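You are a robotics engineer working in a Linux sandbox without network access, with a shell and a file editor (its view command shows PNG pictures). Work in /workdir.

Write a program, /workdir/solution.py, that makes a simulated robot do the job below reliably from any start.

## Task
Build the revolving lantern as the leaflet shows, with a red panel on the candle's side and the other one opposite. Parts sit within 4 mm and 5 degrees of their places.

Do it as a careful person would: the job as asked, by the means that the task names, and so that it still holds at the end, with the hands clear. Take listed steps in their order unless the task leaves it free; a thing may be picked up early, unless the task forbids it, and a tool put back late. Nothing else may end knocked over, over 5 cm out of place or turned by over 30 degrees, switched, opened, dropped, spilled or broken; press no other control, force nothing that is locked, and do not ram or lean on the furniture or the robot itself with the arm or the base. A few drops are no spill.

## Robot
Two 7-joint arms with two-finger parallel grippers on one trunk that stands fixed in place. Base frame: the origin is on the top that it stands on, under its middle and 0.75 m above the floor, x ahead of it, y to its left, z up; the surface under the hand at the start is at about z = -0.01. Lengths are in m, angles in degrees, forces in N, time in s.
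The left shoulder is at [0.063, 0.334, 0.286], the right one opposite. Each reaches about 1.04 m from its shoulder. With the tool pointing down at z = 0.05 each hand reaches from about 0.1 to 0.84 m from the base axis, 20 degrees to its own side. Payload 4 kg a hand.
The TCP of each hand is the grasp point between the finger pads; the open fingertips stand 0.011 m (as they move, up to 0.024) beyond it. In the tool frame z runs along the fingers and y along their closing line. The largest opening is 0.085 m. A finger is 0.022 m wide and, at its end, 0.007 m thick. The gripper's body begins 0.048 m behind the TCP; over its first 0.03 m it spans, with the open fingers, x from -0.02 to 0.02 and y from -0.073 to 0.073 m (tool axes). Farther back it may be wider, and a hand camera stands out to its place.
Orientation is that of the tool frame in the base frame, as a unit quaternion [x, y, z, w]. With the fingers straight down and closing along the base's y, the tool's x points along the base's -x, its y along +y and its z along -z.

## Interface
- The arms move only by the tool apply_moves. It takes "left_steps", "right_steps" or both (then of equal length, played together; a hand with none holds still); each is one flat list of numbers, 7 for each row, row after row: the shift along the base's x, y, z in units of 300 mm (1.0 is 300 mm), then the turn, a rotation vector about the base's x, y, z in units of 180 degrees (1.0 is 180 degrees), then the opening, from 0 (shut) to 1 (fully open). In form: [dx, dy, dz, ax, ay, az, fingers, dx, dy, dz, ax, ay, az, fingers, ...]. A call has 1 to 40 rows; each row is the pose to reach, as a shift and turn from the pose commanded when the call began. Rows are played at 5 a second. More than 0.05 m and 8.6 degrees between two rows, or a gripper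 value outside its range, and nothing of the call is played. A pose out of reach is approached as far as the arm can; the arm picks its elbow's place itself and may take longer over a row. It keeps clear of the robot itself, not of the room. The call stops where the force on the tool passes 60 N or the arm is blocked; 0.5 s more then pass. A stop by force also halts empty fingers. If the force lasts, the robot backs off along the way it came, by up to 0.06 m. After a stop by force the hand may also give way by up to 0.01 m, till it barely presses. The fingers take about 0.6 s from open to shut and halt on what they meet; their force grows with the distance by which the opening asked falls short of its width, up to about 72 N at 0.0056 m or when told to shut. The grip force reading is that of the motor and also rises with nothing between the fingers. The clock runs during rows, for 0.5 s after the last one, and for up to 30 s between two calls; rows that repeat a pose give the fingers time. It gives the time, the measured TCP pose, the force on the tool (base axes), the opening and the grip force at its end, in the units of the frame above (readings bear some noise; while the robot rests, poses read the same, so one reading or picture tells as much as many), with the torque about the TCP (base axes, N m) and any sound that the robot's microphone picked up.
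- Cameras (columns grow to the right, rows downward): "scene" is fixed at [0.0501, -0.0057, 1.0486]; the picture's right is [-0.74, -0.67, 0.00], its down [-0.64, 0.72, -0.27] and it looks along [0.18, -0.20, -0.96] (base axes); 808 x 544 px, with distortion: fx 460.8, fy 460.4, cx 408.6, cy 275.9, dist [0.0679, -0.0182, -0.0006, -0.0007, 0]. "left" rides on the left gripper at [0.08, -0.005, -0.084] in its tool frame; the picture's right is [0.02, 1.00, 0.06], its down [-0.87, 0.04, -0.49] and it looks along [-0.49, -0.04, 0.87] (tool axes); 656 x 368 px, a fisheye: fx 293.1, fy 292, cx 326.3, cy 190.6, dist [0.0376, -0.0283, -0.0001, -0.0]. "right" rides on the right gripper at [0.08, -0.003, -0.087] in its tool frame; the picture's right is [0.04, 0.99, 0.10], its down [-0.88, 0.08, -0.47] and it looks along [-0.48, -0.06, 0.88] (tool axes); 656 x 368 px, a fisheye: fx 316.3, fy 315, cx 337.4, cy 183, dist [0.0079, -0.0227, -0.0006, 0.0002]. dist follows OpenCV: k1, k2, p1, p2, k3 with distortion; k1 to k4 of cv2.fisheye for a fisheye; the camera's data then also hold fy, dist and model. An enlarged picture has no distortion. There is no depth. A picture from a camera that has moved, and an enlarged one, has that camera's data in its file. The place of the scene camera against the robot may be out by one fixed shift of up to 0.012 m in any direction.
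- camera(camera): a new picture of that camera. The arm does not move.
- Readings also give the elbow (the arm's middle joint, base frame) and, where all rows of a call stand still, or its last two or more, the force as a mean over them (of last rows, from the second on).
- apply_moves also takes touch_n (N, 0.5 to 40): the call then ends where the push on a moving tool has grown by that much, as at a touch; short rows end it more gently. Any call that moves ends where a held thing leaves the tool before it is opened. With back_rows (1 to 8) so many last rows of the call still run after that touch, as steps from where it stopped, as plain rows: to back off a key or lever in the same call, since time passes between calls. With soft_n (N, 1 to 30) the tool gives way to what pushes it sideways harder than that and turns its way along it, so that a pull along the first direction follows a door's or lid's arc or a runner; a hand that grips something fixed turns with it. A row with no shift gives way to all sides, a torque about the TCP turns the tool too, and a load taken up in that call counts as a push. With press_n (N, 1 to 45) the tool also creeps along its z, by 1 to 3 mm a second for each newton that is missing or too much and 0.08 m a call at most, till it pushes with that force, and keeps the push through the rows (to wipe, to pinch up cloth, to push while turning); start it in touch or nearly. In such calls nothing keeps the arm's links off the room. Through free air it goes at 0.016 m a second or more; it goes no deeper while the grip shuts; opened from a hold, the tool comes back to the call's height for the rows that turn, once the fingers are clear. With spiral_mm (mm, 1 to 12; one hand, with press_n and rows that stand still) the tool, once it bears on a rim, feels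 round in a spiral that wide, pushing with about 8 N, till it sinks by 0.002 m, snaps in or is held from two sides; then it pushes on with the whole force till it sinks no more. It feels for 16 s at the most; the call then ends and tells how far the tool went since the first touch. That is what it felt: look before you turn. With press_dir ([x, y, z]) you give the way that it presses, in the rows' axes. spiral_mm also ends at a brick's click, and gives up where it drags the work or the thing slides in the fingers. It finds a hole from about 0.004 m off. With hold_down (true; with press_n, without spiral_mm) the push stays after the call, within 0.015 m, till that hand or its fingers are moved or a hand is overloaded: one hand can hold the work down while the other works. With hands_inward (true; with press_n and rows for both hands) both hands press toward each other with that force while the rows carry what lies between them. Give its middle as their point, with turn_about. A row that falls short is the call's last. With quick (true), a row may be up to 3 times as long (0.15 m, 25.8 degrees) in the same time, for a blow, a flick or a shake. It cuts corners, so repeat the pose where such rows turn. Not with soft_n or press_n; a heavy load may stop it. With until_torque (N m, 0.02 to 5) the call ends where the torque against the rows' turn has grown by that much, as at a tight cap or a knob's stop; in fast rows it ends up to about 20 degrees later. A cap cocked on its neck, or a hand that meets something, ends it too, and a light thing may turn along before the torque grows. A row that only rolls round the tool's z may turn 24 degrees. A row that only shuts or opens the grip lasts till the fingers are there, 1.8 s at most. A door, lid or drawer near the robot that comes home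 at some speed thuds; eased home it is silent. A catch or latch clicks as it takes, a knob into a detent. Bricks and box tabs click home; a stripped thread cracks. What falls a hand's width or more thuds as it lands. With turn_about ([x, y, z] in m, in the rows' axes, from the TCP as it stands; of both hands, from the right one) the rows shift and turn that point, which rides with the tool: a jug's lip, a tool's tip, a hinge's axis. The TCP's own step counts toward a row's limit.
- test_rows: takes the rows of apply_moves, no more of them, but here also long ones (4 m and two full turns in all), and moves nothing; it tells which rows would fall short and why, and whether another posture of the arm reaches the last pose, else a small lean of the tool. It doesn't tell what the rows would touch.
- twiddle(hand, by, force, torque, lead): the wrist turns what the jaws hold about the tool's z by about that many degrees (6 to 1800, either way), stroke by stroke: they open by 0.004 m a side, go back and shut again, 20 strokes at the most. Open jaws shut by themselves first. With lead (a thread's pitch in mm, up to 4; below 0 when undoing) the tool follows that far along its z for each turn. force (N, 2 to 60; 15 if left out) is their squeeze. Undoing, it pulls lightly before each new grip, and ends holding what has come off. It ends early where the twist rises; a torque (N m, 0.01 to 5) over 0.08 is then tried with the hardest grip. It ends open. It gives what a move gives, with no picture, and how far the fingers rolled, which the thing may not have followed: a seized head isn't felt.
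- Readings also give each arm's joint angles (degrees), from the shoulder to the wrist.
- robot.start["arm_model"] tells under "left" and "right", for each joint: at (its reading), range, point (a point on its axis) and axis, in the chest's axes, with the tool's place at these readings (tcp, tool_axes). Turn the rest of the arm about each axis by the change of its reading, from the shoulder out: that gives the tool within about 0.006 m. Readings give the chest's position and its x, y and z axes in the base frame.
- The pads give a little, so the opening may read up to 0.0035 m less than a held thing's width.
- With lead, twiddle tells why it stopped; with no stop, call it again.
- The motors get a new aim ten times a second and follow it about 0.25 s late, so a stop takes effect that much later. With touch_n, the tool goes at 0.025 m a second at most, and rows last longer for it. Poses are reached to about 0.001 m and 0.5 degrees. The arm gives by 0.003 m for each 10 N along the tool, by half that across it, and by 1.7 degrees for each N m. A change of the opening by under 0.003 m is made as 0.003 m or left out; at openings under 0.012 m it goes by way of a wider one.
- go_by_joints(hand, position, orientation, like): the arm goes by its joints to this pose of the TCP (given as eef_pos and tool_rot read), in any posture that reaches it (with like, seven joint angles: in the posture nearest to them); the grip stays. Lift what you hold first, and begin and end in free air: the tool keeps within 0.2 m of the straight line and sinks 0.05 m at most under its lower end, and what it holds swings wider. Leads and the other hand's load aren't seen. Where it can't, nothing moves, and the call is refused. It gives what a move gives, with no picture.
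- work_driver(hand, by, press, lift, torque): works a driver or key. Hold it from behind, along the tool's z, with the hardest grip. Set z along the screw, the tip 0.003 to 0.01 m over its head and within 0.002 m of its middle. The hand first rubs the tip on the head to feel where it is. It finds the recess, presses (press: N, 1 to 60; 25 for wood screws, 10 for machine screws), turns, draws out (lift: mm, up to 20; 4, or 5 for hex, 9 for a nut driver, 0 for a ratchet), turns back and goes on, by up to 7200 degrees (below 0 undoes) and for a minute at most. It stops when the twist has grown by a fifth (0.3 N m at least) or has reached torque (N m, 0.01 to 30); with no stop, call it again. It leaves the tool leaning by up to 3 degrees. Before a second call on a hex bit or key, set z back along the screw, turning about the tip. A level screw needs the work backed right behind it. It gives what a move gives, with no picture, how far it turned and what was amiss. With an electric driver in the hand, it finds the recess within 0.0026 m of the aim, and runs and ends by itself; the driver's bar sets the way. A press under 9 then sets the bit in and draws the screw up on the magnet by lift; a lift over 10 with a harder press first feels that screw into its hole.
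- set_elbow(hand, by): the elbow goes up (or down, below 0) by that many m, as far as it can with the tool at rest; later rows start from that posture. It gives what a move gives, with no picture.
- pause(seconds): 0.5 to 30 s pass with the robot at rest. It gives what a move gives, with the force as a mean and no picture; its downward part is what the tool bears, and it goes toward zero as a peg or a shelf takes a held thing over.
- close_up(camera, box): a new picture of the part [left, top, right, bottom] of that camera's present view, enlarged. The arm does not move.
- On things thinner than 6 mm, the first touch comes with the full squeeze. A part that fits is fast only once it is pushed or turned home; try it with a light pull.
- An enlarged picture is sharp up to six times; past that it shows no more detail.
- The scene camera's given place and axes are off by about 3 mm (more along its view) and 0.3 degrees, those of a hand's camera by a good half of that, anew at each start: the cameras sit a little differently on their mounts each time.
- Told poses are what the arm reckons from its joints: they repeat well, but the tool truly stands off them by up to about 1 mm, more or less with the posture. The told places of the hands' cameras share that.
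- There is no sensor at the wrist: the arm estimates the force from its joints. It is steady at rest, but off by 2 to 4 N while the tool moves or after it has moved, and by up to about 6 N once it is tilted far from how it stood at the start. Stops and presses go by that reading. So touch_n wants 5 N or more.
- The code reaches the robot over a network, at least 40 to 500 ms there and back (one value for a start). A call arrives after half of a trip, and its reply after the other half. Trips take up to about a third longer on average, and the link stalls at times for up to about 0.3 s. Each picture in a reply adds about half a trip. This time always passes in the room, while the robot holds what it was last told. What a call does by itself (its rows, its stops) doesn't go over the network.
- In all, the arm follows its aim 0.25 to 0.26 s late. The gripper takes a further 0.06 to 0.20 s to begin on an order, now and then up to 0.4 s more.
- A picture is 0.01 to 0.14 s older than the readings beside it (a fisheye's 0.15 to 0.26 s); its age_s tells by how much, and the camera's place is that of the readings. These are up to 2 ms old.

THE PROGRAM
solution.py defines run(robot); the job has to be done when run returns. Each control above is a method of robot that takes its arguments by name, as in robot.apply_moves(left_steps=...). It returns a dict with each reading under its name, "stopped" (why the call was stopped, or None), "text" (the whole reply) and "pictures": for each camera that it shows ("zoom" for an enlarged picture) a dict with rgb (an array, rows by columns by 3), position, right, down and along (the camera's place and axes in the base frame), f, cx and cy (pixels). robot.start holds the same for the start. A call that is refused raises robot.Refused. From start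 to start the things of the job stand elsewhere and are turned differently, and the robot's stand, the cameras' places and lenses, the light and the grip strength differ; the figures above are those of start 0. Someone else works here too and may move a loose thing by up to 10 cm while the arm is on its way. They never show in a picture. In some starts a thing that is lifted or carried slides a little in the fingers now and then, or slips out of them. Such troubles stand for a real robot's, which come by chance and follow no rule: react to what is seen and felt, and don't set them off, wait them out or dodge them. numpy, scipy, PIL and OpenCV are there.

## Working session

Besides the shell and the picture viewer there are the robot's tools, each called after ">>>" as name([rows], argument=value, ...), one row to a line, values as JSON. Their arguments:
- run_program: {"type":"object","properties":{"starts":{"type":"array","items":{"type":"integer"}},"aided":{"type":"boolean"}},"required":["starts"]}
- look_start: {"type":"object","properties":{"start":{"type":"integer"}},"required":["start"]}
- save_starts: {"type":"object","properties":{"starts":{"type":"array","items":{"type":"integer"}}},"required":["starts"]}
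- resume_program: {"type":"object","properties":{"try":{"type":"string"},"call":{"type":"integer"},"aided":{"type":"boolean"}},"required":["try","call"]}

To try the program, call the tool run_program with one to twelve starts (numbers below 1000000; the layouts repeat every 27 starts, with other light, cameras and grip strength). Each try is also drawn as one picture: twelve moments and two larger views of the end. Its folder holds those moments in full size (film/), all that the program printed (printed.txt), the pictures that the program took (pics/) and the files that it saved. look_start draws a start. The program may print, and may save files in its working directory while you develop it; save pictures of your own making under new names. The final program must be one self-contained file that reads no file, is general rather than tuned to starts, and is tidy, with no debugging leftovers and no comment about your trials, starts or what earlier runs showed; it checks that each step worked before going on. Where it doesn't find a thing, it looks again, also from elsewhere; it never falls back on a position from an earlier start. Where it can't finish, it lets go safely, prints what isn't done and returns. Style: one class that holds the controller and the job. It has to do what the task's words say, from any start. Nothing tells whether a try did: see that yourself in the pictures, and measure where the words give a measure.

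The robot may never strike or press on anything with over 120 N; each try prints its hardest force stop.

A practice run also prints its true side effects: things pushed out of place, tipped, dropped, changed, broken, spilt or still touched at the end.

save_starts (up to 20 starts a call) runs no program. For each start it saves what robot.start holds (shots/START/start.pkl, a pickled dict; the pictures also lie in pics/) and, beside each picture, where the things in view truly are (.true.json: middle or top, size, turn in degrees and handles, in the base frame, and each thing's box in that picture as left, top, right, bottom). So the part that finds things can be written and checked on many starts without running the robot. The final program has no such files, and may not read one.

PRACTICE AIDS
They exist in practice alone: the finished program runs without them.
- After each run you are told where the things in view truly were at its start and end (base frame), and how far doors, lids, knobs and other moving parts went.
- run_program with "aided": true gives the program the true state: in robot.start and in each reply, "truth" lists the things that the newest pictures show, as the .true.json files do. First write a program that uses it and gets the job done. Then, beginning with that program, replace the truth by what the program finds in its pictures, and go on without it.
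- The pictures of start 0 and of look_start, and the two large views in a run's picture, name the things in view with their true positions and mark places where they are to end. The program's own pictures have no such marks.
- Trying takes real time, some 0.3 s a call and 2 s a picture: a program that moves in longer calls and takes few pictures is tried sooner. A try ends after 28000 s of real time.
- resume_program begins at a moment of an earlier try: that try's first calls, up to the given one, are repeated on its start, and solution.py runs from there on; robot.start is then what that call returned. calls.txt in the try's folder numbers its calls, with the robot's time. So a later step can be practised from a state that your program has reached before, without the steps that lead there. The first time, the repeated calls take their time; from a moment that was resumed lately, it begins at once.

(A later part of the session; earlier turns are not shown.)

```bash
cd /workdir && cat dev/c_vision.py
```

```text
# ---------------------------------------------------------------- pictures

WORK_AREA = ((-0.2, 0.68), (-0.92, 0.8))


def camera_pose(picture):
    pose = shift(*picture["position"])
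    pose[:3, :3] = Rotation.from_matrix(np.c_[picture["right"], picture["down"], picture["along"]]).as_matrix()
    return pose


def fisheye_pixels(lens, camera, points):
    """About where the points lie in the whole picture of a hand's camera."""
    local = apply(inverse(camera), points)
    angle = np.arctan2(np.hypot(local[:, 0], local[:, 1]), local[:, 2])
    return unit(local[:, :2]) * angle[:, None] * lens["f"] + (lens["cx"], lens["cy"])


def make_view(picture, camera):
    """An undistorted picture with its camera's pose."""
    image = cv2.GaussianBlur(picture["rgb"].astype(np.float32), (0, 0), 0.9)
    return {"image": image, "camera": camera, "f": picture["f"],
            "centre": np.array([picture["cx"], picture["cy"]])}


def project(view, points):
    local = apply(inverse(view["camera"]), points)
    return local[..., :2] / np.maximum(local[..., 2:], MM) * view["f"] + view["centre"]


def in_frame(view, pixels, margin=3):
    return ((pixels > margin) & (pixels < np.array(view["image"].shape[1::-1]) - 1 - margin)).all(-1)


def hidden(points, eye, solids, shrink=0.15 * MM):
    """Which points the solids hide from the eye; all in one frame."""
    start = points[:, None] - solids[:, :3]
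    ray = (eye - points)[:, None] + 1e-12
    half = solids[:, 3:6] - shrink
    ends = np.stack([(-half - start) / ray, (half - start) / ray])
    enter, leave = ends.min(0).max(-1), ends.max(0).min(-1)
    a = (ray[..., :2] ** 2).sum(-1)
    b = (ray[..., :2] * start[..., :2]).sum(-1)
    root = np.sqrt(np.maximum(b * b - a * ((start[..., :2] ** 2).sum(-1) - half[:, 0] ** 2), 0))
    is_round = solids[:, 6] > 0
    enter = np.where(is_round, np.maximum(enter, (-b - root) / a), enter)
    leave = np.where(is_round, np.minimum(leave, (-b + root) / a), leave)
    return (np.maximum(enter, 0) < np.minimum(leave, 1)).any(1)


def in_sight(points, eye, bodies):
    """Which points none of the bodies hides from the eye."""
    seen = np.ones(len(points), bool)
    for solids, pose in bodies:
        back = inverse(pose)
        seen[seen] = ~hidden(apply(back, points[seen]), apply(back, eye), solids)
    return seen


def visible_edges(model, pose, eye, bodies=()):
    """Points and directions, in the base frame, of the model's edges and outlines as the eye sees them."""
    points, along, radius = model["edges"][:, :3], model["edges"][:, 3:6], model["edges"][:, 6:7]
    to_eye = apply(inverse(pose), eye) - points
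    to_eye -= (to_eye * along).sum(1, keepdims=True) * along
    sine = np.minimum(np.abs(radius) / np.linalg.norm(to_eye, axis=1, keepdims=True), 1)
    to_eye = unit(to_eye)
    points = points + np.abs(radius) * sine * to_eye + radius * np.sqrt(1 - sine ** 2) * np.cross(along, to_eye)
    points = apply(pose, points)
    seen = in_sight(points, eye, [(model["solids"], pose), *bodies])
    return points[seen], along[seen] @ pose[:3, :3].T


def edges_in_view(view, model, pose, bodies):
    """The visible edge points, with their pixels and their normals in the picture."""
    points, along = visible_edges(model, pose, view["camera"][:3, 3], [*view["fingers"], *bodies])
    pixels = project(view, points)
    tangent = project(view, points + 0.1 * MM * along) - pixels
    depth = apply(inverse(view["camera"]), points)[:, 2]
    keep = in_frame(view, pixels) & (np.linalg.norm(tangent, axis=1) * depth > 0.008 * MM * view["f"])
    return points[keep], pixels[keep], unit(tangent[keep])[:, ::-1] * (1, -1)


def rarity(normals):
    """Weights by which the few edges of a rare direction count against the many of a common one."""
    weights = (normals @ np.linalg.inv(normals.T @ normals / len(normals) + 0.06 * np.eye(2)) * normals).sum(1) ** 0.75
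    return weights / weights.sum()


def edge_maps(view, reach):
    """For eight directions, how near each pixel is to an edge of that direction: 1 on it, 0 at `reach` pixels."""
    if "edge_distance" not in view:
        dx = cv2.Sobel(view["image"], -1, 1, 0, scale=0.125)
        dy = cv2.Sobel(view["image"], -1, 0, 1, scale=0.125)
        xx, yy, xy = (dx * dx).sum(2), (dy * dy).sum(2), (dx * dy).sum(2)
        angle = 0.5 * np.arctan2(2 * xy, xx - yy)
        strength = np.sqrt(xx + yy)
        floor = max(2.0, 2.0 * np.percentile(strength, 40))
        crest = cv2.Canny((50 * strength * np.cos(angle)).astype(np.int16),
                          (50 * strength * np.sin(angle)).astype(np.int16),
                          50 * floor, 90 * floor, L2gradient=True) > 0
        view["edge_distance"] = np.stack([
            cv2.distanceTransform((~(crest & (np.abs(np.cos(angle - k * np.pi / 8)) > 0.94))).astype(np.uint8),
                                  cv2.DIST_L2, 3) for k in range(8)])
    return np.maximum(1 - view["edge_distance"] / reach, 0)


def slide(view, model, poses, bodies, radius, axes=((1, 0, 0), (0, 1, 0)), keep=3):
    """Shifts each pose over a grid along two axes; gives those whose edges lie best on the picture's."""
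    pixel = np.linalg.norm(apply(poses[0], bounds(model).mean(0)) - view["camera"][:3, 3]) / view["f"]
    pitch = np.clip(radius / 14, 1.5 * pixel, max(1.5 * pixel, 2.5 * MM))
    maps = edge_maps(view, 1.5 + 1.2 * pitch / pixel)
    ticks = pitch * np.arange(-np.ceil(radius / pitch), np.ceil(radius / pitch) + 1)
    offsets = np.array(list(itertools.product(ticks, ticks))) @ np.array(axes, float)
    found = []
    for pose in poses:
        points, _, normals = edges_in_view(view, model, pose, bodies)
        if len(points) < 10:
            continue
        some = np.searchsorted(np.cumsum(rarity(normals)), np.arange(0.0025, 1, 0.005))
        direction = np.rint(np.arctan2(normals[some, 1], normals[some, 0]) * 8 / np.pi).astype(int) % 8
        pixels = project(view, points[some] + offsets[:, None])
        inside = in_frame(view, pixels, 1)
        column, row = np.moveaxis(np.rint(pixels).astype(int) * inside[..., None], -1, 0)
        score = (maps[direction, row, column] * inside).mean(1).reshape(len(ticks), -1).astype(np.float32)
        for i in np.flatnonzero(score == cv2.dilate(score, np.ones((3, 3)))):
            found.append((score.flat[i], shift(*offsets[i]) @ pose))
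    return [pose for _, pose in sorted(found, key=lambda pair: -pair[0])[:keep]]


def edge_offsets(view, pixels, normals, reach):
    """For each edge point, the way along its normal to the likeliest edge of the picture, and a weight."""
    across = np.arange(-np.ceil(reach) - 2, np.ceil(reach) + 3)
    at = pixels[:, None] + across[:, None] * normals[:, None]
    profiles = np.stack([cv2.remap(view["image"], (at + aside * normals[:, None, ::-1] * (1, -1)).astype(np.float32),
                                   None, cv2.INTER_LINEAR, borderMode=cv2.BORDER_REPLICATE) for aside in (-1.5, 0, 1.5)])
    slope = np.linalg.norm((profiles[:, :, 2:] - profiles[:, :, :-2]).mean(0), axis=2) / 2
    before, here, after = slope[:, :-2], slope[:, 1:-1], slope[:, 2:]
    askew = np.linalg.norm(profiles[2] - profiles[0], axis=2)[:, 2:-2] / 3 / (here + 0.5)
    places = across[2:-2] + 0.5 * (after - before) / np.maximum(2 * here - before - after, 1e-6)
    crest = ((here >= before) & (here > after) & (here > 1.5)) * ramp(askew, 0.55, 0.3)
    merit = crest * np.sqrt(np.minimum(here, 25)) * np.exp(-1.5 * (across[2:-2] / reach) ** 2)
    best = np.arange(len(pixels)), merit.argmax(1)
    return np.where(crest[best], places[best], 0), crest[best] * ramp(here[best], 1.0, 5.0)


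def edge_equations(view, model, pose, bodies, reach):
    """A row for each edge point in view: how shift, turn and size move it, its offset, its weight and its rarity."""
    points, pixels, normals = edges_in_view(view, model, pose, bodies)
    if len(points) < 10:
        return np.zeros((0, 10))
    local = apply(inverse(view["camera"]), points)
    push = np.c_[normals, -(normals * local[:, :2]).sum(1) / local[:, 2]] @ view["camera"][:3, :3].T * view["f"] / local[:, 2:]
    arm = points - pose[:3, 3]
    return np.column_stack([push, np.cross(arm, push), (arm * push).sum(1), *edge_offsets(view, pixels, normals, reach),
                            rarity(normals) * len(points)])


def fit(views, model, pose, bodies, spread, expected=None, reach=5.0):
    """Fits the model's edges to those of the pictures, starting from `pose`.

    `spread` is how far shift (3), turn (3) and size (1) may be off the `expected` pose, as standard
    deviations or as a covariance; several pictures may also disagree a little about the place. Gives the
    pose, the size against the model's, and the share of edge points that lie on an edge of their picture.
    """
    expected = pose if expected is None else expected
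    spread = np.asarray(spread, float)
    size, share, asides = 1.0, 0.0, np.zeros((len(views), 3))
    covariance = block_diag(np.diag(spread ** 2) if spread.ndim == 1 else spread,
                            np.eye(asides.size) * (0.5 * MM) ** 2 * (len(views) > 1))
    stiffness = np.linalg.inv(covariance + 1e-12 * np.eye(len(covariance)))
    for span in (*np.geomspace(max(reach, 2.5), 2.5, 4), 2.0, 2.0):
        tables = [edge_equations(view, scaled(model, size), shift(*aside) @ pose, bodies, span)
                  for view, aside in zip(views, asides)]
        rows = np.vstack(tables)
        if not len(rows):
            return pose, size, 0.0
        jacobian, (offset, weight, worth) = np.c_[rows[:, :7], block_diag(*(table[:, :3] for table in tables))], rows[:, 7:].T
        drift = np.r_[step_between(expected, pose), np.log(size), asides.ravel()]
        step = np.zeros_like(drift)
        for width in np.geomspace(span / 2, max(span / 6, 0.5), 5):
            trust = 0.5 * weight / (1 + ((offset - jacobian @ step) / width) ** 2) ** 2
            step = np.linalg.solve(jacobian.T @ (trust[:, None] * jacobian) + stiffness,
                                   jacobian.T @ (trust * offset) - stiffness @ drift)
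        pose, size, asides = nudged(pose, step[:6]), size * np.exp(step[6]), asides + step[7:].reshape(-1, 3)
        share = np.average(np.minimum(2 * weight, 1) * ramp(np.abs(offset - jacobian @ step), 1.6, 0.6), weights=worth)
    return pose, size, share


def match(view, model, poses, bodies, spread, radius, axes=((1, 0, 0), (0, 1, 0))):
    """The best fit within `radius` of one of the poses; the first of them is the expected one."""
    starts = itertools.product([poses[0], *slide(view, model, poses, bodies, radius, axes)], (4, 12))
    return max((fit([view], model, start, bodies, spread, poses[0], reach) for start, reach in starts), key=lambda result: result[2])


def colour_maps(view):
    """How much each pixel looks like TABLE, WARM, RED, GOLD and WHITE."""
    if "colours" not in view:
        red, green, blue = np.moveaxis(view["image"] + 3, -1, 0)
        warmth = np.log(2 * red / (green + blue))
        warmth -= np.median(warmth[warmth <= max(-0.12, np.percentile(warmth, 20))])
        redness = (red - green) / np.maximum(red - np.minimum(green, blue), 1)
        lustre = red / cv2.medianBlur(np.minimum(red, 255).astype(np.uint8), 61)
        view["colours"] = [ramp(warmth, 0.26, 0.14), ramp(warmth, 0.25, 0.4),
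                           ramp(warmth, 0.35, 0.55) * ramp(redness, 0.53, 0.68),
                           ramp(warmth, 0.28, 0.42) * ramp(redness, 0.7, 0.55),
                           ramp(lustre, 1.15, 1.4) * ramp(np.minimum(green, blue) / red, 0.68, 0.78)]
    return view["colours"]


def colour_peaks(view, probes, poses, keep=3, pitch=4 * MM):
    """Shifts each pose over the work area; gives (score, pose) where the probes' colours match best."""
    cells = np.dstack(np.meshgrid(*(np.arange(low, high, pitch) for low, high in WORK_AREA), [0.0], indexing="ij"))
    best, chosen, levels = np.zeros(cells.shape[:2], np.float32), np.zeros(cells.shape[:2], int), {}
    for index, pose in enumerate(poses):
        sums = np.zeros((2, *best.shape), np.float32)
        steps = np.rint(apply(pose, probes[:, :3]) / pitch).astype(int)
        for (i, j, k), colour in zip(steps, probes[:, 3].astype(int)):
            if (k, colour) not in levels:
                pixels = project(view, cells + (0, 0, k * pitch)).astype(np.float32)
                levels[k, colour] = cv2.remap(colour_maps(view)[colour], pixels, None, cv2.INTER_LINEAR, borderValue=0.5)
            sums[min(colour, 1)] += np.roll(levels[k, colour], (-i, -j), (0, 1))
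        score = sums.prod(0) / np.bincount(probes[:, 3] != TABLE).prod()
        chosen[score > best] = index
        best = np.maximum(best, score)
    peaks = []
    for _ in range(keep):
        cell = np.unravel_index(cv2.blur(best, (3, 3)).argmax(), best.shape)
        peaks.append((best[cell], shift(*cells[cell]) @ poses[chosen[cell]]))
        best[np.linalg.norm(cells - cells[cell], axis=2) < 0.025] = 0
    return peaks


def strange_pixels(view, table, blocks, bodies):
    """How little each pixel looks like the bare top that it should show, and the height of that top.

    The tops are the table's and those of the blocks; where another body is expected, the height is 1.
    """
    def paint(corners, margin, label):
        corners = corners + margin * np.sign(corners - corners.mean(0)) * (1, 1, 0)
        if (apply(inverse(view["camera"]), corners)[:, 2] > 0).any():
            cv2.fillConvexPoly(labels, cv2.convexHull(np.clip(project(view, corners), -9999, 9999).astype(np.int32)), label)

    labels = np.ones(view["image"].shape[:2], np.uint8)
    for index, (solids, pose) in enumerate([*blocks, *bodies, *view["fingers"]]):
        for solid in solids:
            corners = apply(pose, bounds({"solids": solid[None]}))
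            paint(corners, 2 * MM, 0)
            if index < len(blocks) and not solid[6]:
                paint(corners[1::2], -2 * MM, index + 2)
    colours, tint = colour_maps(view), np.log(view["image"] + 8)
    strange = np.maximum(1 - colours[TABLE], colours[WHITE])
    for top in (labels == label for label in np.unique(labels) if label > 1):
        usual = np.median(tint[top], axis=0)
        change, leeway = tint[top] - usual, 0.15 * np.ptp(usual) ** 2 + 0.03
        strange[top] = np.maximum(ramp(np.ptp(change, axis=1), leeway, 2 * leeway), ramp(np.abs(change.mean(1)), 0.25, 0.5))
    heights = np.array([1, table, *(table + solids[0, 2] + solids[0, 5] for solids, _ in blocks)], np.float32)
    return np.dstack([strange, heights[labels]])


def stray_poses(views, model, spot, blocks, bodies, random, keep=30, pitch=3 * MM):
    """Poses, near a spot on the table, in which the model best fills the space where the pictures show something strange."""
    origin = spot - (0.18, 0.18, pitch)
    cells = origin + pitch * np.stack(np.mgrid[:121, :121, :66], -1)
    evidence = np.zeros(cells.shape[:3], np.float32)
    for view in views:
        pixels = project(view, cells).astype(np.float32).reshape(len(cells), -1, 2)
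        strange, level = cv2.remap(strange_pixels(view, spot[2], blocks, bodies), pixels, None, cv2.INTER_NEAREST,
                                   borderValue=(0, 1)).reshape(*evidence.shape, 2).transpose(3, 0, 1, 2)
        evidence += (3 * strange - 2) * (cells[..., 2] > level) / len(views)
    evidence = np.pad(np.maximum(evidence, -0.3)[1:-1, 1:-1, 1:-1], 1, constant_values=-0.5)

    grid = bounds(model, 14)
    middle, half = grid.mean(0), np.ptp(grid, axis=0) / 2
    inside = grid[(np.abs(grid[:, None] - model["solids"][:, :3]) < 0.9 * model["solids"][:, 3:6]).all(2).any(1)]
    rim = np.insert(rectangle(1, 1, 0, pitch=0.4)[:, :2], half.argmin(), 0, axis=1) * (half + 7 * MM)
    probes = np.vstack([random.choice(inside, 50) - middle, rim])

    def merit(places, turns):
        index = np.rint((probes @ turns.inv().as_matrix() + (places - origin)[:, None]) / pitch).astype(int)
        values = evidence.flat[np.ravel_multi_index(index.T, evidence.shape, mode="clip")]
        return values[:50].mean(0) - 0.8 * np.maximum(values[50:], 0).mean(0)

    count, likely = 60000, np.maximum(evidence.ravel(), 1e-4).astype(float) ** 3
    places = random.choice(cells.reshape(-1, 3), count, p=likely / likely.sum())
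    turns = (Rotation.from_rotvec(random.normal(size=(count, 3)) * random.choice((0.03, 0.2, 0.7), (count, 1)))
             * Rotation.from_euler("xz", np.c_[random.choice((0, 90, 90), count), random.uniform(0, 360, count)] * DEG))
    for step in np.geomspace(6 * MM, 1.5 * MM, 30):
        best = np.argsort(-merit(places, turns))
        niches = np.rint(np.c_[places / 0.012, turns.as_matrix()[:, :, 2] / 0.35])[best]
        best = best[np.sort(np.unique(niches, axis=0, return_index=True)[1])[:300]]
        jitter = random.normal(size=(6 * len(best), 6)) * step
        jitter[:len(best)] = 0
        places = places[np.tile(best, 6)] + jitter[:, :3]
        turns = Rotation.from_rotvec(jitter[:, 3:] / half.max()) * turns[np.tile(best, 6)]
    return [nudged(np.eye(4), np.r_[place, spin]) @ shift(*-middle) for place, spin in zip(places[:keep], turns.as_rotvec())]


def standoffs(model, pose, table, bodies):
    """The model's edge points, how high each is over the table, and how far from anything."""
    points, radii = apply(pose, model["edges"][:, :3]), np.abs(model["edges"][:, 6]) * np.sin(lean(pose))
    return points, points[:, 2] - table - radii, np.minimum(points[:, 2] - table, distances(points, bodies)) - radii


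def unrest(model, pose, table, bodies):
    """How far a thing at this pose is from resting: 0 if it does, more if it floats, is sunk in or would tip."""
    points, heights, rooms = standoffs(model, pose, table, bodies)
    feet = cv2.convexHull((points[rooms < max(rooms.min(), 0) + 3 * MM, :2] / MM).astype(np.float32))
    overhang = -cv2.pointPolygonTest(feet, (points[:, :2].mean(0) / MM).tolist(), True) * MM
    return (ramp(rooms.min(), 3 * MM, 0.015) + ramp(heights.min(), -2 * MM, -0.01) + ramp((rooms < -2 * MM).mean(), 0.2, 0.7)
            + 0.25 * ramp(overhang, 2 * MM, 6 * MM))


def level_poses(model, pose, table, bodies):
    """The poses near this one in which the model stands or lies level on what is under it."""
    middle = bounds(model).mean(0)
    lying = turn("z", np.arctan2(pose[1, 2], pose[0, 2])) @ turn("y", np.pi / 2) @ turn("z", np.pi / 2)
    for attitude in (turn("z", heading(pose)), lying):
        level = shift(*apply(pose, middle)) @ shift(z=0.02) @ attitude @ shift(*-middle)
        for _ in range(6):
            level[2, 3] -= standoffs(model, level, table, bodies)[2].min()
        yield level


def find_stray(views, model, spot, blocks, bodies, guesses=()):
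    """Finds a thing that has fallen near a spot on the table: (how well it fits the pictures, its pose)."""
    random, middle, screens = np.random.default_rng(0), shift(*bounds(model).mean(0)), [*blocks, *bodies]
    poses, best = [*guesses, *stray_poses(views, model, spot, blocks, bodies, random)], (0.0, shift(*spot))
    for step in (3 * MM, 2 * MM, 0):
        starts = [(pose, False) for pose in poses]
        starts += [(level, True) for pose in poses for level in level_poses(model, pose, spot[2], blocks)]
        for start, is_level in starts:
            spread = [0.01, 0.01, 0.7 * MM, 0, 0, 0.2, 0] if is_level else [0.01] * 3 + [0.2] * 3 + [0]
            near = [body for body in screens if distances(apply(start, bounds(model)), [body]).min() < 0.08]
            pose, _, share = fit(views, model, start, near, spread, reach=random.uniform(5, 20))
            merit = share * (1 + 0.08 * is_level)
            if merit > best[0]:
                seen = sum(len(edges_in_view(view, model, pose, screens)[0]) for view in views)
                whole = sum(len(visible_edges(model, pose, view["camera"][:3, 3])[0]) for view in views)
                merit = merit * min(1, 0.3 + seen / whole) - 0.3 * unrest(model, pose, spot[2], screens)
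                best = max(best, (merit, pose), key=lambda pair: pair[0])
        poses = [nudged(best[1] @ middle @ turn(axis, angle * DEG), random.normal(size=6) * step * (1, 1, 1, 12, 12, 12))
                 @ inverse(middle) for axis, angle in (("z", 0), ("x", 180), ("z", 30), ("z", -30), ("y", 180), ("y", 90)) * 3]
    return best
```

```bash
cd /workdir && cat dev/d_arm.py
```

```text
# ---------------------------------------------------------------- the arms

SIDES = {"left": 1, "right": -1}
SHOULDERS = {hand: np.array([0.06, 0.33 * side, 0.286]) for hand, side in SIDES.items()}
UPPER_ARM, FOREARM, WRIST = 0.4208, 0.3144, 0.3095
JOINT_SIGNS = {"left": np.array([-1, 1, 1, 1, 1, 1, 1]), "right": np.array([1, 1, -1, 1, -1, 1, -1])}
JOINT_RANGE = np.array([(-175, -126, -175, 12, -175, -117, -175), (175, 126, 175, 145, 175, 117, 175)]) * DEG
FULL_OPENING, SCOOP_OPENING = 0.085, 0.034
DOWN = turn("y", np.pi)
SIGHT_LINE = turn("y", -15 * DEG)       # in the tool frame, the middle of what the fingers leave free to see

# The arms' columns and the camera mast; and the back of the table, where the leaflet leans.
STAND = (make_solids(*(cylinder(radius, low, 340, 60, y) for y in (330, -330) for radius, low in ((58, 0), (74, 220))),
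                     box(85, 52, 0, 135, -20), box(85, 30, 0, 300, -70), box(185, 35, 0, 1000, -220)), np.eye(4))
BACK = (make_solids(*(box(300, 900, 0, top, 700 + 0.7 * top) for top in range(60, 301, 40))), np.eye(4))


def posture(hand, tool):
    """The joint angles for a tool pose, with the elbow straight up."""
    wrist = tool[:3, 3] - WRIST * tool[:3, 2] - SHOULDERS[hand]
    span = np.linalg.norm(wrist)
    bend = np.arccos(np.clip((span ** 2 - UPPER_ARM ** 2 - FOREARM ** 2) / (2 * UPPER_ARM * FOREARM), -1, 1))
    swing = np.arctan2(wrist[1], wrist[0])
    stoop = np.arccos(wrist[2] / span) - np.arctan2(FOREARM * np.sin(bend), UPPER_ARM + FOREARM * np.cos(bend))
    rest = (turn("z", swing) @ turn("y", stoop + bend)).T @ tool @ turn("z", np.pi)
    return np.array([swing, stoop, 0, bend, np.arctan2(rest[1, 2], rest[0, 2]), lean(rest),
                     np.arctan2(rest[2, 1], -rest[2, 0])])


def links(hand, joints):
    """The poses of elbow, wrist and tool for these joint angles."""
    turns = [turn(axis, angle) for axis, angle in zip("zyzyzyz", joints)]
    elbow = shift(*SHOULDERS[hand]) @ turns[0] @ turns[1] @ turns[2] @ shift(z=UPPER_ARM)
    wrist = elbow @ turns[3] @ shift(z=FOREARM)
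    return elbow, wrist, wrist @ turns[4] @ turns[5] @ turns[6] @ turn("z", np.pi) @ shift(z=WRIST)


def strain(hand, tool):
    """0 for a pose that the arm takes with ease, more near the ends of its joints, infinite out of reach."""
    joints = posture(hand, tool)
    margin = np.minimum(joints - JOINT_RANGE[0], JOINT_RANGE[1] - joints)
    return np.inf if margin.min() < 2.5 * DEG else (ramp(margin, np.array([40, 20, 20, 14, 40, 14, 40]) * DEG, 0) ** 2).sum()


def joint_path(hand, start, end, count):
    """The poses that the tool passes when the arm goes by its joints."""
    return [links(hand, joints)[2] for joints in np.linspace(posture(hand, start), posture(hand, end), count)]


def level_paths(hand, start, end):
    """Ways across, as close poses, on which the tool turns about the vertical and tilts no more than it has to."""
    way = (end - start)[:3, 3]
    least = np.angle(complex(*end[:2, 1]) / complex(*start[:2, 1]))
    for spin, bow in itertools.product((least, least - np.copysign(2 * np.pi, least)), (0, 0.07, 0.14, -0.07)):
        tilt = step_between(start, turn("z", -spin) @ end)[3:]
        count = max((np.linalg.norm(way) + 2 * abs(bow)) / 0.025, (abs(spin) + np.linalg.norm(tilt)) / (5 * DEG))
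        path = [nudged(nudged(start, np.r_[bow * np.sin(np.pi * part), 0, 0, part * tilt]), part * np.r_[way, 0, 0, spin])
                for part in np.linspace(0, 1, int(count) + 2)]
        jumps = np.diff([posture(hand, pose) for pose in path], axis=0)
        if np.abs(jumps).max() < 16 * DEG and np.isfinite(sum(strain(hand, pose) for pose in path[1:-1])):
            yield path


def fingertips(opening):
    """How far the fingertips stand beyond the TCP."""
    return (24 - 13 * (opening / FULL_OPENING) ** 2.3) * MM


def finger_solids(opening):
    """What the fingers hide from the hand's camera, in the tool frame."""
    half, tip = opening / 2 / MM, fingertips(opening) / MM
    return make_solids(
        *(box(11.5, 4, tip - 38, tip, y=side * (half + 4)) for side in (1, -1)),
        *(box(8, 4, tip - 38, tip - 5, y=side * (half + 10)) for side in (1, -1)),
        *(box(19, 22, tip - 90, tip - 36, y=side * (half + 22)) for side in (1, -1)))


def arm_balls(hand, tool, opening):
    """Balls (x, y, z, radius) that stand for the gripper and its arm."""
    half, tip = opening / 2 / MM, fingertips(opening) / MM
    finger = [(x, half + 4, tip - 3.5 - 7.5 * k, 4) for x in (-7.5, 0, 7.5) for k in range(5)]
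    finger += [(0, half + 7, tip - z, 6.5) for z in (14, 23, 32)] + [(0, 16, -64, 18), (60, 22, -156, 28)]
    finger += [(x, y, z, 12) for x in (-10, 10) for y, z in
               (*np.linspace((half + 10, tip - 46), (49 + 0.28 * half, -64), 4), (46, -82))]
    body = [(81, 0, -101, 23), (-45, 0, -104, 21), *((0, 0, -z, 44) for z in range(115, 320, 40))]
    balls = np.vstack([finger, np.array(finger) * (1, -1, 1, 1), body]) * MM
    elbow, wrist, _ = links(hand, posture(hand, tool))
    limbs = np.vstack([np.linspace(wrist[:3, 3], elbow[:3, 3], 7), np.linspace(elbow[:3, 3], SHOULDERS[hand], 9)[1:6]])
    return np.vstack([np.c_[apply(tool, balls[:, :3]), balls[:, 3]], np.c_[limbs, np.full(len(limbs), 0.058)]])


def clearance(balls, bodies):
    """The least distance between the balls and the bodies; below 0 where they overlap."""
    return (distances(balls[:, :3], bodies) - balls[:, 3]).min()


def gap(balls, others):
    """The room between the balls of two arms, less a margin that grows with their size."""
    return (np.linalg.norm(balls[:, None, :3] - others[:, :3], axis=2) - 1.15 * (balls[:, 3:] + others[:, 3])).min()


def backed_off(tool, part, distance):
    """Where the tool comes from: straight above a part that is upright, else from along its own axis."""
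    return shift(z=distance) @ tool if upright(part) else tool @ shift(z=-distance)


def grips(kind, size, standing):
    """The tool poses, in a part's frame, in which it can be held, each with a cost.

    The tool may lean about the fingers' closing line, which brings near and far places into reach,
    and lets it stand up a part that lies.
    """
    handling = HANDLING[kind]
    for tilt in np.array([0, 12, -12, 24, -24, 36, -36, 46, -46, 54, -54] if standing else [36, -36, 46, -46, 56, -56]) * DEG:
        aside = (10 if standing else -3) * MM * np.sin(tilt)
        height = handling.pad_end * size + 11 * MM * abs(np.sin(tilt)) - aside * np.sin(tilt)
        grip = shift(z=height) @ DOWN @ turn("y", tilt) @ shift(aside, 0, -fingertips(handling.width * size))
        cost = 3 * (tilt - 7 * DEG) ** 2
        yield cost, grip
        if kind == "panel" and tilt:
            yield cost + 1, shift(np.sign(tilt) * 17 * MM) @ grip
        if kind == "crown":
            yield from ((cost, turn("z", yaw * DEG) @ grip) for yaw in (30, 60))
def side_grips(kind, size):
    """The tool poses, in a slim part's frame, that take it across its lower half and leave its top to the other hand."""
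    width, heights = SIDE_HOLDS[kind]
    for height, side, tilt, short in itertools.product(heights, (1, -1), np.array([0, 12, -12, 24, -24]) * DEG, (2.5, 5)):
        depth = (width / 2 * size - short - 11 * abs(np.sin(tilt))) * MM
        if depth > 1.5 * MM:
            yield 8 * tilt ** 2 + 0.6 * short, (shift(z=height * MM * size) @ turn("y", side * np.pi / 2 + tilt)
                                                @ shift(z=depth - fingertips(width * MM * size)))


def scoops(size):
    """The ways to get a pad under a raised edge of a panel that lies with its y up, and to tip it up about the edge across.

    Gives, in the panel's frame, the tool's pose under the edge, the tipped panel's pose, and the grip on it.
    """
    half_x, half_y, half_z = MODELS["panel"]["solids"][0, 3:6] * size
    for edge, along, roll, angle, depth in itertools.product((0, 90, -90), range(-36, 37, 12), (0, 180), (20, 30, 40, 50), (10, 16)):
        half = half_x if edge else half_z
        near = shift(z=half_z) @ turn("y", edge * DEG) @ shift(along * MM, 0, -half)
        grip, tip = shift(z=depth * MM - fingertips(0)) @ turn("z", roll * DEG), turn("x", angle * DEG)
        under = near @ shift(y=-half_y) @ tip @ shift(y=SCOOP_OPENING / 2 - 1.5 * MM) @ grip
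        tipped = near @ shift(z=2 * half + 0.012 * np.sin(angle * DEG)) @ tip @ shift(z=-2 * half) @ inverse(near)
        yield (angle / 40) ** 2 + 30 / depth, under, tipped, near @ grip
```

```bash
cd /workdir && sed -n 1,440p dev/e_job.py
```

```text
# ---------------------------------------------------------------- the job

FREE_AIR = 0.2          # over the table, above every part
SURVEY = ((0.23, 0.42), (0.23, 0.14), (0.23, -0.14), (0.23, -0.42))
SECOND_SURVEY = tuple((x, y) for y in (-0.66, -0.4, -0.13, 0.13, 0.4, 0.62) for x in (0.1, 0.4))
ROLLS = range(0, 360, 30)
PECKS = ((0, 0), (0.8, 0), (-0.8, 0), (0, 0.7), (0, -0.7), (1.6, 0), (-1.6, 0),      # mm beside a seat
         (1, 0.8), (-1, 0.8), (-1, -0.8), (1, -0.8), (2.4, 0), (-2.4, 0))
PLAY = 0.016            # how much wider than a part the fingers open for it
GOOD_SHARE = 0.45       # of a model's edge points, for a thing to count as seen


def cheapest(options, trouble):
    """Of the options, which begin with their cost, the rest of the cheapest one."""
    cost, *rest = min(options, key=lambda option: option[0], default=[np.inf])
    if np.isinf(cost):
        raise RuntimeError(trouble)
    return rest


def kind_of(name):
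    """Things that are alike bear a number: "post 3" is a post, and "red panel 1" a panel."""
    return name.split()[-2] if name[-1].isdigit() else name


class LanternBuilder:
    """Controls the two arms and builds the lantern.

    `things` tells for each name its kind, its holder (None for the table, a hand, or another
    thing) and its pose in that holder's frame; a lost part is left out. A step that did not work raises RuntimeError.
    """

    def __init__(self, robot):
        self.robot = robot
        self.readings = dict(robot.start)
        self.aim = {hand: self.tool(hand) for hand in HANDS}
        self.opening = {hand: FULL_OPENING for hand in HANDS}
        self.lens = {hand: robot.start["pictures"][hand] for hand in HANDS}
        self.told_mount = {hand: inverse(self.aim[hand]) @ camera_pose(self.lens[hand]) for hand in HANDS}
        self.mount = dict(self.told_mount)
        self.rest = {hand: shift(0.28, 0.62 * side, 0.36) @ turn("z", np.pi) @ DOWN for hand, side in SIDES.items()}
        self.size = 1.0
        self.table = -0.006
        self.things = {}
        self.last_seen = {}
        self.sorted_racks = set()
        self.steady_hand = None

    # ---- what is known

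    def tool(self, hand):
        pose = shift(*self.readings[f"{hand}_eef_pos"])
        pose[:3, :3] = Rotation.from_quat(self.readings[f"{hand}_tool_rot"]).as_matrix()
        return pose

    def width(self, hand):
        return max(self.readings[f"{hand}_gripper_width"], 0.0)

    def note(self, name, holder, pose, side_width=None):
        """`side_width` is the gripped width of a part that is not held by its top."""
        self.things[name] = SimpleNamespace(kind=kind_of(name), holder=holder, pose=pose, first_pose=pose, side_width=side_width)

    def lose(self, name, trouble):
        self.last_seen[name] = self.where(name)
        del self.things[name]
        raise RuntimeError(trouble)

    def held_by(self, holder):
        return [name for name, thing in self.things.items() if thing.holder == holder]

    def where(self, name):
        if name is None or name in HANDS:
            return self.aim.get(name, np.eye(4))
        return self.where(self.things[name].holder) @ self.things[name].pose

    def model(self, kind):
        return scaled(MODELS[kind], self.size)

    def whole(self, name):
        """The model of a thing with all that stands in it; what stands loosely in a rack only hides the rack's edges."""
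        own = model = self.model(kind_of(name))
        parts = [(part.kind, part.pose) for part in map(self.things.get, self.held_by(name))]
        if name not in self.sorted_racks:
            parts += [(name.split()[0], seat) for seat in self.rack_seats(name)]
        for kind, pose in parts:
            model = joined(model, self.model(kind), pose)
        return model if name == "base" else {**model, "edges": own["edges"]}

    def seat(self, x, y, z, yaw=0.0):
        """A pose given in the models' millimetres, turned about the holder's middle."""
        return turn("z", yaw) @ shift(*np.array([x, y, z]) * MM * self.size)

    def bodies(self, *but):
        """The solids of all things but the named ones and what these hold."""
        return [(self.model(thing.kind)["solids"], self.where(name)) for name, thing in self.things.items()
                if name not in but and thing.holder not in but]

    def load(self, hand, count=2):
        """The corners of what the hand holds, or more points of it, in the tool frame."""
        return np.vstack([np.zeros((0, 3)), *(apply(self.things[name].pose, bounds(self.whole(name), count))
                                              for name in self.held_by(hand))])

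    # ---- planning

    def way_out(self, tool, load, *but):
        """The poses that lift fingers and load into free air: straight up, and then away from an arm's column if one is near."""
        lowest = apply(tool, np.vstack([load, (0, 0, fingertips(0))]))[:, 2].min()
        free = shift(z=max(0.0, self.table + FREE_AIR - lowest)) @ tool
        away = min(((tool[:3, 3] - shoulder) * (1, 1, 0) for shoulder in SHOULDERS.values()), key=np.linalg.norm)
        if np.linalg.norm(away) > 0.145:
            return [free]
        heights = np.arange(self.table + FREE_AIR, self.table, -0.01)
        bodies = [(solids + (0, 0, 0, 0.11, 0.11, 0, 0), pose) for solids, pose in self.bodies(*HANDS, *but)]
        top = next((z for z in heights if clearance(np.array([[*tool[:2, 3], z, 0.02]]), bodies) < 0), self.table + 0.02)
        return [shift(z=max(0.0, top - lowest)) @ tool, shift(*(0.15 * unit(away) - away)) @ free]

    def raised(self, hand, tool):
        return self.way_out(tool, self.load(hand))[-1]

    def obstacles(self, *but):
        return [*self.bodies(*but), STAND, (np.array([box(2, 2, -1, 0)]), shift(z=self.table))]

    def free_hands(self):
        return [hand for hand in HANDS if hand != self.steady_hand]

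    def cost(self, hand, tools, opening, obstacles, other_arm=None):
        """How awkward these tool poses are for the arm; infinite if it can't take one of them."""
        total, other = sum(strain(hand, tool) for tool in tools), OTHER[hand]
        if np.isinf(total):
            return total
        if other_arm is None:
            other_arm = arm_balls(other, (self.aim if other == self.steady_hand else self.rest)[other], self.width(other))
        for tool in tools:
            balls = arm_balls(hand, tool, opening)
            room = min(clearance(balls, obstacles), gap(balls, other_arm))
            if room < 0:
                return np.inf
            total += 8 * ramp(room, 0.025, 0) ** 2 + 30 * max(0.0, -clearance(balls, [BACK]))
        return total / len(tools)

    def best_turn(self, hand, name, pose, grip, side_width=None):
        """Of the turns in which a part at this pose looks the same, the easiest for this grip: (cost, turn)."""
        kind, obstacles, options = kind_of(name), self.obstacles(name), []
        corners, width = bounds(self.model(kind)), side_width or self.top_width(name)
        for angle in np.linspace(0, 2 * np.pi, HANDLING[kind].symmetry, endpoint=False):
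            low = pose @ turn("z", angle) @ grip
            hover = backed_off(low, pose, 0.035)
            cost = self.cost(hand, [low, hover, *self.way_out(hover, apply(inverse(grip), corners), name)], width + PLAY, obstacles)
            if np.isfinite(cost):
                unseen = 1 - in_sight(apply(pose, corners), (hover @ self.mount[hand])[:3, 3], obstacles).mean()
                way = np.abs(posture(hand, low) - posture(hand, self.aim[hand])).max()
                cost += 0.2 * self.cost(hand, [low], width, obstacles) + 4 * unseen ** 3 + 0.06 * way + 10 * low[2, 1] ** 2
            options.append((cost, angle))
        cost, angle = min(options)
        return cost, turn("z", angle)

    def top_width(self, name):
        return HANDLING[kind_of(name)].width * self.size

    def plan_grips(self, name, goal):
        """The ways to take a part by its top and set it down at the goal, the easiest first: (cost, hand, grip)."""
        pose, plans = self.where(name), []
        standing = lean(pose) < 60 * DEG or self.things[name].holder
        for hand, (cost, grip) in itertools.product(self.free_hands(), grips(kind_of(name), self.size, standing)):
            taking, spin = self.best_turn(hand, name, pose, grip)
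            if np.isfinite(taking):
                with self.keeping_steady(None):
                    plans.append((cost + taking + self.best_turn(hand, name, goal, grip)[0], hand, spin @ grip))
        return sorted((plan for plan in plans if np.isfinite(plan[0])), key=lambda plan: plan[0])

    def plan_side_grips(self, name):
        """The ways to take a slim part from the side, the easiest first: (cost, hand, grip, width)."""
        kind, plans = kind_of(name), []
        width = SIDE_HOLDS[kind][0] * MM * self.size
        for hand, (cost, grip) in itertools.product(HANDS, side_grips(kind, self.size)):
            taking, spin = self.best_turn(hand, name, self.where(name), grip, width)
            plans.append((cost + taking, hand, spin @ grip, width))
        return sorted((plan for plan in plans if np.isfinite(plan[0])), key=lambda plan: plan[0])

    # ---- moving

    def play(self, hand, steps, **options):
        """Plays rows of shifts (m) and turns (rad); gives why the call was stopped, if it was."""
        steps = np.array(steps, float)
        rows = np.c_[steps[:, :3] / 0.3, steps[:, 3:] / np.pi, np.full(len(steps), self.opening[hand] / FULL_OPENING)]
        self.readings.update(self.robot.apply_moves(**{f"{hand}_steps": rows.ravel().tolist()}, **options))
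        return self.readings["stopped"]

    def is_at(self, hand, pose):
        miss = step_between(pose, self.tool(hand))
        return np.linalg.norm(miss[:3]) < 5 * MM and np.linalg.norm(miss[3:]) < 2 * DEG

    def move(self, hand, goal, stride=0.03, **options):
        """Goes straight to a pose; tells whether it got there."""
        start = self.aim[hand]
        step = step_between(start, goal)
        length, angle = np.linalg.norm(step[:3]), np.linalg.norm(step[3:])
        if length < 0.1 * MM and angle < 0.05 * DEG:
            return True
        count = min(40, int(np.ceil(max(length / stride, angle / (6 * DEG)))))
        stopped = self.play(hand, np.outer(np.arange(1, count + 1) / count, step), **options)
        way = (self.tool(hand)[:3, 3] - start[:3, 3]) @ step[:3] / max(length, MM) ** 2 if stopped else 1
        reached = nudged(start, step * np.clip(way, 0, 1))
        self.aim[hand] = reached if self.is_at(hand, reached) else self.tool(hand)
        return not stopped and self.is_at(hand, goal)

    def feel_down(self, hand, goal, stride=4 * MM):
        """Sinks toward a pose until something is met; gives the way that is left."""
        direction = unit((goal - self.aim[hand])[:3, 3])
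        self.move(hand, goal, stride, touch_n=8)
        return (goal - self.tool(hand))[:3, 3] @ direction

    def set_fingers(self, hand, opening):
        if opening != self.opening[hand]:
            self.opening[hand] = opening
            self.play(hand, np.zeros((3, 6)))

    def check_load(self, hand):
        for name in self.held_by(hand):
            width = self.things[name].side_width or self.top_width(name)
            if not max(MM, width - 4 * MM) < self.width(hand) < width + 2.5 * MM:
                self.lose(name, f"the {name} slipped out of the {hand} hand")

    def check_arrival(self, hand, arrived):
        self.check_load(hand)
        if not arrived:
            raise RuntimeError(f"the {hand} hand did not get where it was sent")

    def go(self, hand, goal, stride=0.03):
        """A straight move that has to arrive, with its load."""
        self.check_arrival(hand, self.move(hand, goal, stride))

    def follow(self, hand, path):
        """Goes through close poses, with the load."""
        for first in range(1, len(path), 30):
            leg = path[first:first + 30]
            stopped = self.play(hand, [step_between(self.aim[hand], pose) for pose in leg])
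            arrived = not stopped and self.is_at(hand, leg[-1])
            self.aim[hand] = leg[-1] if arrived else self.tool(hand)
            self.check_arrival(hand, arrived)

    def swing(self, hand, goal):
        """Goes to a pose by the joints; where that call is refused, goes the same way in rows."""
        try:
            self.readings.update(self.robot.go_by_joints(
                hand=hand, position=goal[:3, 3].tolist(), orientation=Rotation.from_matrix(goal[:3, :3]).as_quat().tolist(),
                like=(posture(hand, goal) * JOINT_SIGNS[hand] / DEG).tolist()))
            self.aim[hand] = goal if self.is_at(hand, goal) else self.tool(hand)
            self.check_arrival(hand, self.is_at(hand, goal))
        except self.robot.Refused:
            turning = np.abs(posture(hand, goal) - posture(hand, self.aim[hand])).sum()
            self.follow(hand, joint_path(hand, self.aim[hand], goal, int(turning / (3 * DEG)) + 2))

    def risk(self, hand, path):
        """How near the arm and its load come to anything on a path: 0 far from it, 1 where they touch."""
        other_arm = arm_balls(OTHER[hand], self.aim[OTHER[hand]], self.width(OTHER[hand]))
        load, bodies, rooms = self.load(hand, 5), [STAND, *self.bodies(hand)], []
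        for tool in path[1:-1:1 + len(path) // 30]:
            balls = np.vstack([arm_balls(hand, tool, self.width(hand)), np.c_[apply(tool, load), np.full(len(load), 0.01)]])
            rooms.append(min(clearance(balls, bodies), gap(balls, other_arm), 0.02 + 0.3 * clearance(balls, [BACK])))
        return (np.maximum(1 - np.array(rooms) / 0.04, 0) ** 8).sum() ** 0.25

    def detours(self, hand, start, end):
        """Lists of the poses at which the arm may halt when it goes by its joints."""
        yield []
        for count, reach, ahead, up in itertools.product((1, 2), (0.2, 0.3), (0, 0.1), (0, 0.08)):
            halts = []
            for pose in joint_path(hand, start, end, count + 2)[1:-1]:
                outward = (pose[:3, 3] - SHOULDERS[hand]) * (1, 1, 0)
                outward = unit(outward) * max(0.0, reach - np.linalg.norm(outward))
                rise = max(0.0, (start + end)[2, 3] / 2 - pose[2, 3])
                halts.append(shift(z=up) @ self.raised(hand, shift(*(outward + (ahead, 0, rise))) @ pose))
            if np.isfinite(sum(strain(hand, pose) for pose in halts)):
                yield halts
        yield [self.rest[hand]]

    def cross(self, hand, end):
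        """Goes to another pose in free air by the safest way; a load is kept level where that can be done."""
        start, options = self.aim[hand], []
        for path in level_paths(hand, start, end) if self.held_by(hand) or self.held_by(OTHER[hand]) else ():
            options.append((self.risk(hand, path) + 0.002 * len(path) - 0.25, path, []))
        for halts in self.detours(hand, start, end):
            if any(option[0] < 0.05 * len(halts) + 0.03 for option in options):
                break
            route = [start, *halts, end]
            path = [pose for leg in zip(route, route[1:]) for pose in joint_path(hand, *leg, 24 // len(route[1:]))]
            options.append((self.risk(hand, path) + 0.05 * len(halts), [], route[1:]))
        risk, path, halts = min(options, key=lambda option: option[0])
        if risk > 1.5:
            raise RuntimeError(f"the {hand} hand finds no free way")
        self.follow(hand, path)
        for pose in halts:
            self.swing(hand, pose)

    def travel(self, hand, goal):
        """Goes up into free air and across to above the goal; unless it is kept steady, the other arm first makes room."""
        if not self.steady_hand:
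            self.park(OTHER[hand])
        for pose in self.way_out(self.aim[hand], self.load(hand)):
            self.go(hand, pose)
        end = self.raised(hand, goal)
        if not self.is_at(hand, end):
            self.cross(hand, end)
        self.go(hand, end)

    @contextmanager
    def keeping_steady(self, hand):
        before, self.steady_hand = self.steady_hand, hand
        try:
            yield
        finally:
            self.steady_hand = before

    def park(self, hand):
        if not self.is_at(hand, self.raised(hand, self.rest[hand])):
            with self.keeping_steady(OTHER[hand]):
                self.travel(hand, self.rest[hand])

    # ---- looking

    def snap(self, hand, points):
        """An enlarged picture that takes in these points, as far as the camera sees them."""
        lens = self.lens[hand]
        frame = np.array(lens["rgb"].shape[1::-1])
        camera = self.aim[hand] @ self.mount[hand]
        pixels = np.clip(fisheye_pixels(lens, camera, points), 0, frame)
        least = max(55, 0.05 * lens["f"] / np.linalg.norm(points.mean(0) - camera[:3, 3]))
        middle, half = (pixels.min(0) + pixels.max(0)) / 2, np.maximum(np.ptp(pixels, axis=0) / 2 + 16, least)
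        corners = np.clip([middle - half, middle + half], 0, frame)
        self.readings.update(self.robot.pause(seconds=0.5))
        picture = self.robot.close_up(camera=hand, box=[int(value) for value in corners.ravel()])["pictures"]["zoom"]
        tool = camera_pose(picture) @ inverse(self.told_mount[hand])
        return {**make_view(picture, tool @ self.mount[hand]), "tool": tool,
                "fingers": [(finger_solids(self.width(hand)), tool),
                            (finger_solids(self.width(OTHER[hand])), self.aim[OTHER[hand]])]}

    def snap_things(self, hand, *names):
        return self.snap(hand, np.vstack([apply(self.where(name), self.model(thing.kind)["edges"][:, :3])
                                          for name, thing in self.things.items() if name in names or thing.holder in names]))

    def calibrate(self, hand):
        """Finds where the camera truly sits on the hand, from the open finger pads."""
        self.set_fingers(hand, FULL_OPENING)
        view = self.snap(hand, apply(self.aim[hand], bounds(PADS)))
        tool = view["tool"]
        poses = [tool @ shift(-depth, 0, depth) for depth in (0, 2 * MM, -2 * MM)]
        pads, _, share = match({**view, "fingers": []}, PADS, poses, [], [2 * MM] * 3 + [0] * 4, 5 * MM,
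                               np.array([(0.7, 0, 0.7), (0, 1, 0)]) @ tool[:3, :3].T)
        if share > 0.6:
            self.mount[hand] = inverse(pads) @ tool @ self.mount[hand]
        return share > 0.6

    def look(self, sights, distances, points):
        """Pictures of the points from the handiest of the sights, poses whose z points at the eye, at each distance."""
        options, obstacles = [], self.obstacles(*self.free_hands())
        for hand, (rank, sight) in itertools.product(self.free_hands(), enumerate(sights)):
            eye = shift(*self.mount[hand][:3, 3]) @ SIGHT_LINE
            tools = [self.raised(hand, sight @ DOWN @ shift(z=-distance) @ inverse(eye)) for distance in distances]
            way = np.abs(posture(hand, tools[0]) - posture(hand, self.aim[hand])).max()
            bother = 0.1 * way + 0.2 * self.is_at(hand, self.rest[hand]) + len(self.held_by(hand)) + 0.01 * rank
            options.append((self.cost(hand, tools, self.width(hand), obstacles) + bother, hand, tools))
        hand, tools = cheapest(options, "no hand gets a view")
        self.travel(hand, tools[0])
        views = []
        for tool in tools:
            self.go(hand, tool)
            views.append(self.snap(hand, points))
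        return views

    def overview(self, x, y):
        """A wide picture of the table round a spot, in a list; the list is empty if no hand gets there."""
        spot = shift(x, y, self.table)
        for distance, rolls, slants in ((0.58, (90, -90), (0,)), (0.52, (90, -90, 70, -70, 110, -110), (0, 10)),
                                        (0.45, ROLLS, (0, 20, -20))):
            with suppress(RuntimeError):
                return self.look([spot @ turn("y", slant * DEG) @ turn("z", roll * DEG) for slant in slants for roll in rolls],
                                 [distance], apply(spot, rectangle(330, 210, 0, pitch=100)[:, :3] * MM))
        return []

    def look_round(self, middle, distance, points):
        """Slanted pictures of the points from three sides, as far as a hand gets there."""
        views = []
        for side in (100, 0, -100):
            with suppress(RuntimeError):
                views += self.look([shift(*middle) @ turn("z", (side + aside) * DEG) @ turn("y", slant * DEG) @ turn("z", roll * DEG)
                                    for slant in (24, 12, 0) for aside in (0, 25, -25) for roll in ROLLS], [distance], points)
        return views

    def rack_seats(self, name):
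        return {"post rack": [self.seat(x, 0, DECK) for x in range(-100, 101, 50)],
                "panel rack": [self.seat(0, y, 4) for y in range(-60, 61, 40)]}.get(name, [])

    def locate(self, name, views):
        """Looks for a thing that stands on the table, anywhere in these pictures; tells whether it is there."""
        (period, probes), model, found = COLOURINGS[name], self.whole(name), []
        sizes = (1,) if "base" in self.things else (0.94, 0.97, 1, 1.03, 1.06)
        last = turn("z", heading(self.where(name)) if name in self.things else 0)
        turns = [shift(z=self.table) @ last @ turn("z", yaw * DEG) for yaw in range(-period // 2, period // 2 + 1, 6)]
        peaks = [(*peak, view) for view in views for peak in colour_peaks(view, probes * (*[self.size] * 3, 1), turns)]
        spread = [0.02, 0.02, 0, 0, 0, 0.2 * bool(period), 0.005 * len(sizes)]
        for colour, place, view in sorted(peaks, key=lambda peak: -peak[0])[:5]:
            poses = [place @ turn("z", yaw * DEG) for yaw in ((0, 3, -3, 6, -6, 9, -9, 12, -12) if period else (0,))]
            for size in sizes if colour > 0.55 else ():
                pose, _, share = match(view, scaled(model, size), poses, [], spread, 0.02)
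                found.append((share * colour, pose))
        merit, pose = max(found, key=lambda pair: pair[0], default=(0, None))
        if merit > 0.42:
            self.note(name, None, pose)
        return merit > 0.42

    def search(self, name, views=()):
        """Finds a loose thing that stands: in the pictures at hand, else from above its last place, else from all round."""
        if name in self.things:
            views = self.overview(*self.where(name)[:2, 3])
            if self.held_by(name) and any(self.refit(view, name, 0.12) for view in views):
                return
        if not (self.locate(name, views) or any(self.locate(name, self.overview(*spot)) for spot in SECOND_SURVEY)):
            raise RuntimeError(f"the {name} is nowhere to be seen")

    def search_fallen(self, name):
        """Finds a part in whatever pose it has come to rest, beginning where it was last seen."""
        model, last, blocks = self.model(kind_of(name)), self.last_seen[name], ("base", "post rack", "panel rack")
        bodies = dict(zip(self.things, self.bodies()))
        blocks, bodies = [bodies.pop(block) for block in blocks], [*bodies.values(), STAND]
        middle = shift(*bounds(model).mean(0))
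        for hand in HANDS:
            self.park(hand)
            self.set_fingers(hand, FULL_OPENING)
        for x, y in (last[:2, 3], *sorted(SECOND_SURVEY, key=lambda spot: np.linalg.norm(spot - last[:2, 3]))):
            spot = np.array([x, y, self.table])
            views = self.look_round(spot, 0.42, spot + circle(160, 20, pitch=80)[:, :3] * MM)
            merit, pose = find_stray(views, model, spot, blocks, bodies) if len(views) > 1 else (0, None)
            if merit > 0.35:
                spot[:2] = (pose @ middle)[:2, 3]
                views = self.look_round((pose @ middle)[:3, 3], 0.3, apply(pose @ middle, 1.4 * (bounds(model) - middle[:3, 3])))
                merit, pose = find_stray(views, model, spot, blocks, bodies, [pose] * 4) if len(views) > 1 else (0, None)
            if merit > GOOD_SHARE:
                ways = [pose, pose @ middle @ turn("y", np.pi) @ inverse(middle)] if kind_of(name) == "panel" else [pose]
                pose = min(ways, key=lambda way: np.linalg.norm((way - last)[:2, 3]) + 1.5 * way[2, 3])
                self.note(name, None, shift(*pose[:3, 3]) @ turn("z", heading(pose)) if upright(pose) else pose)
```

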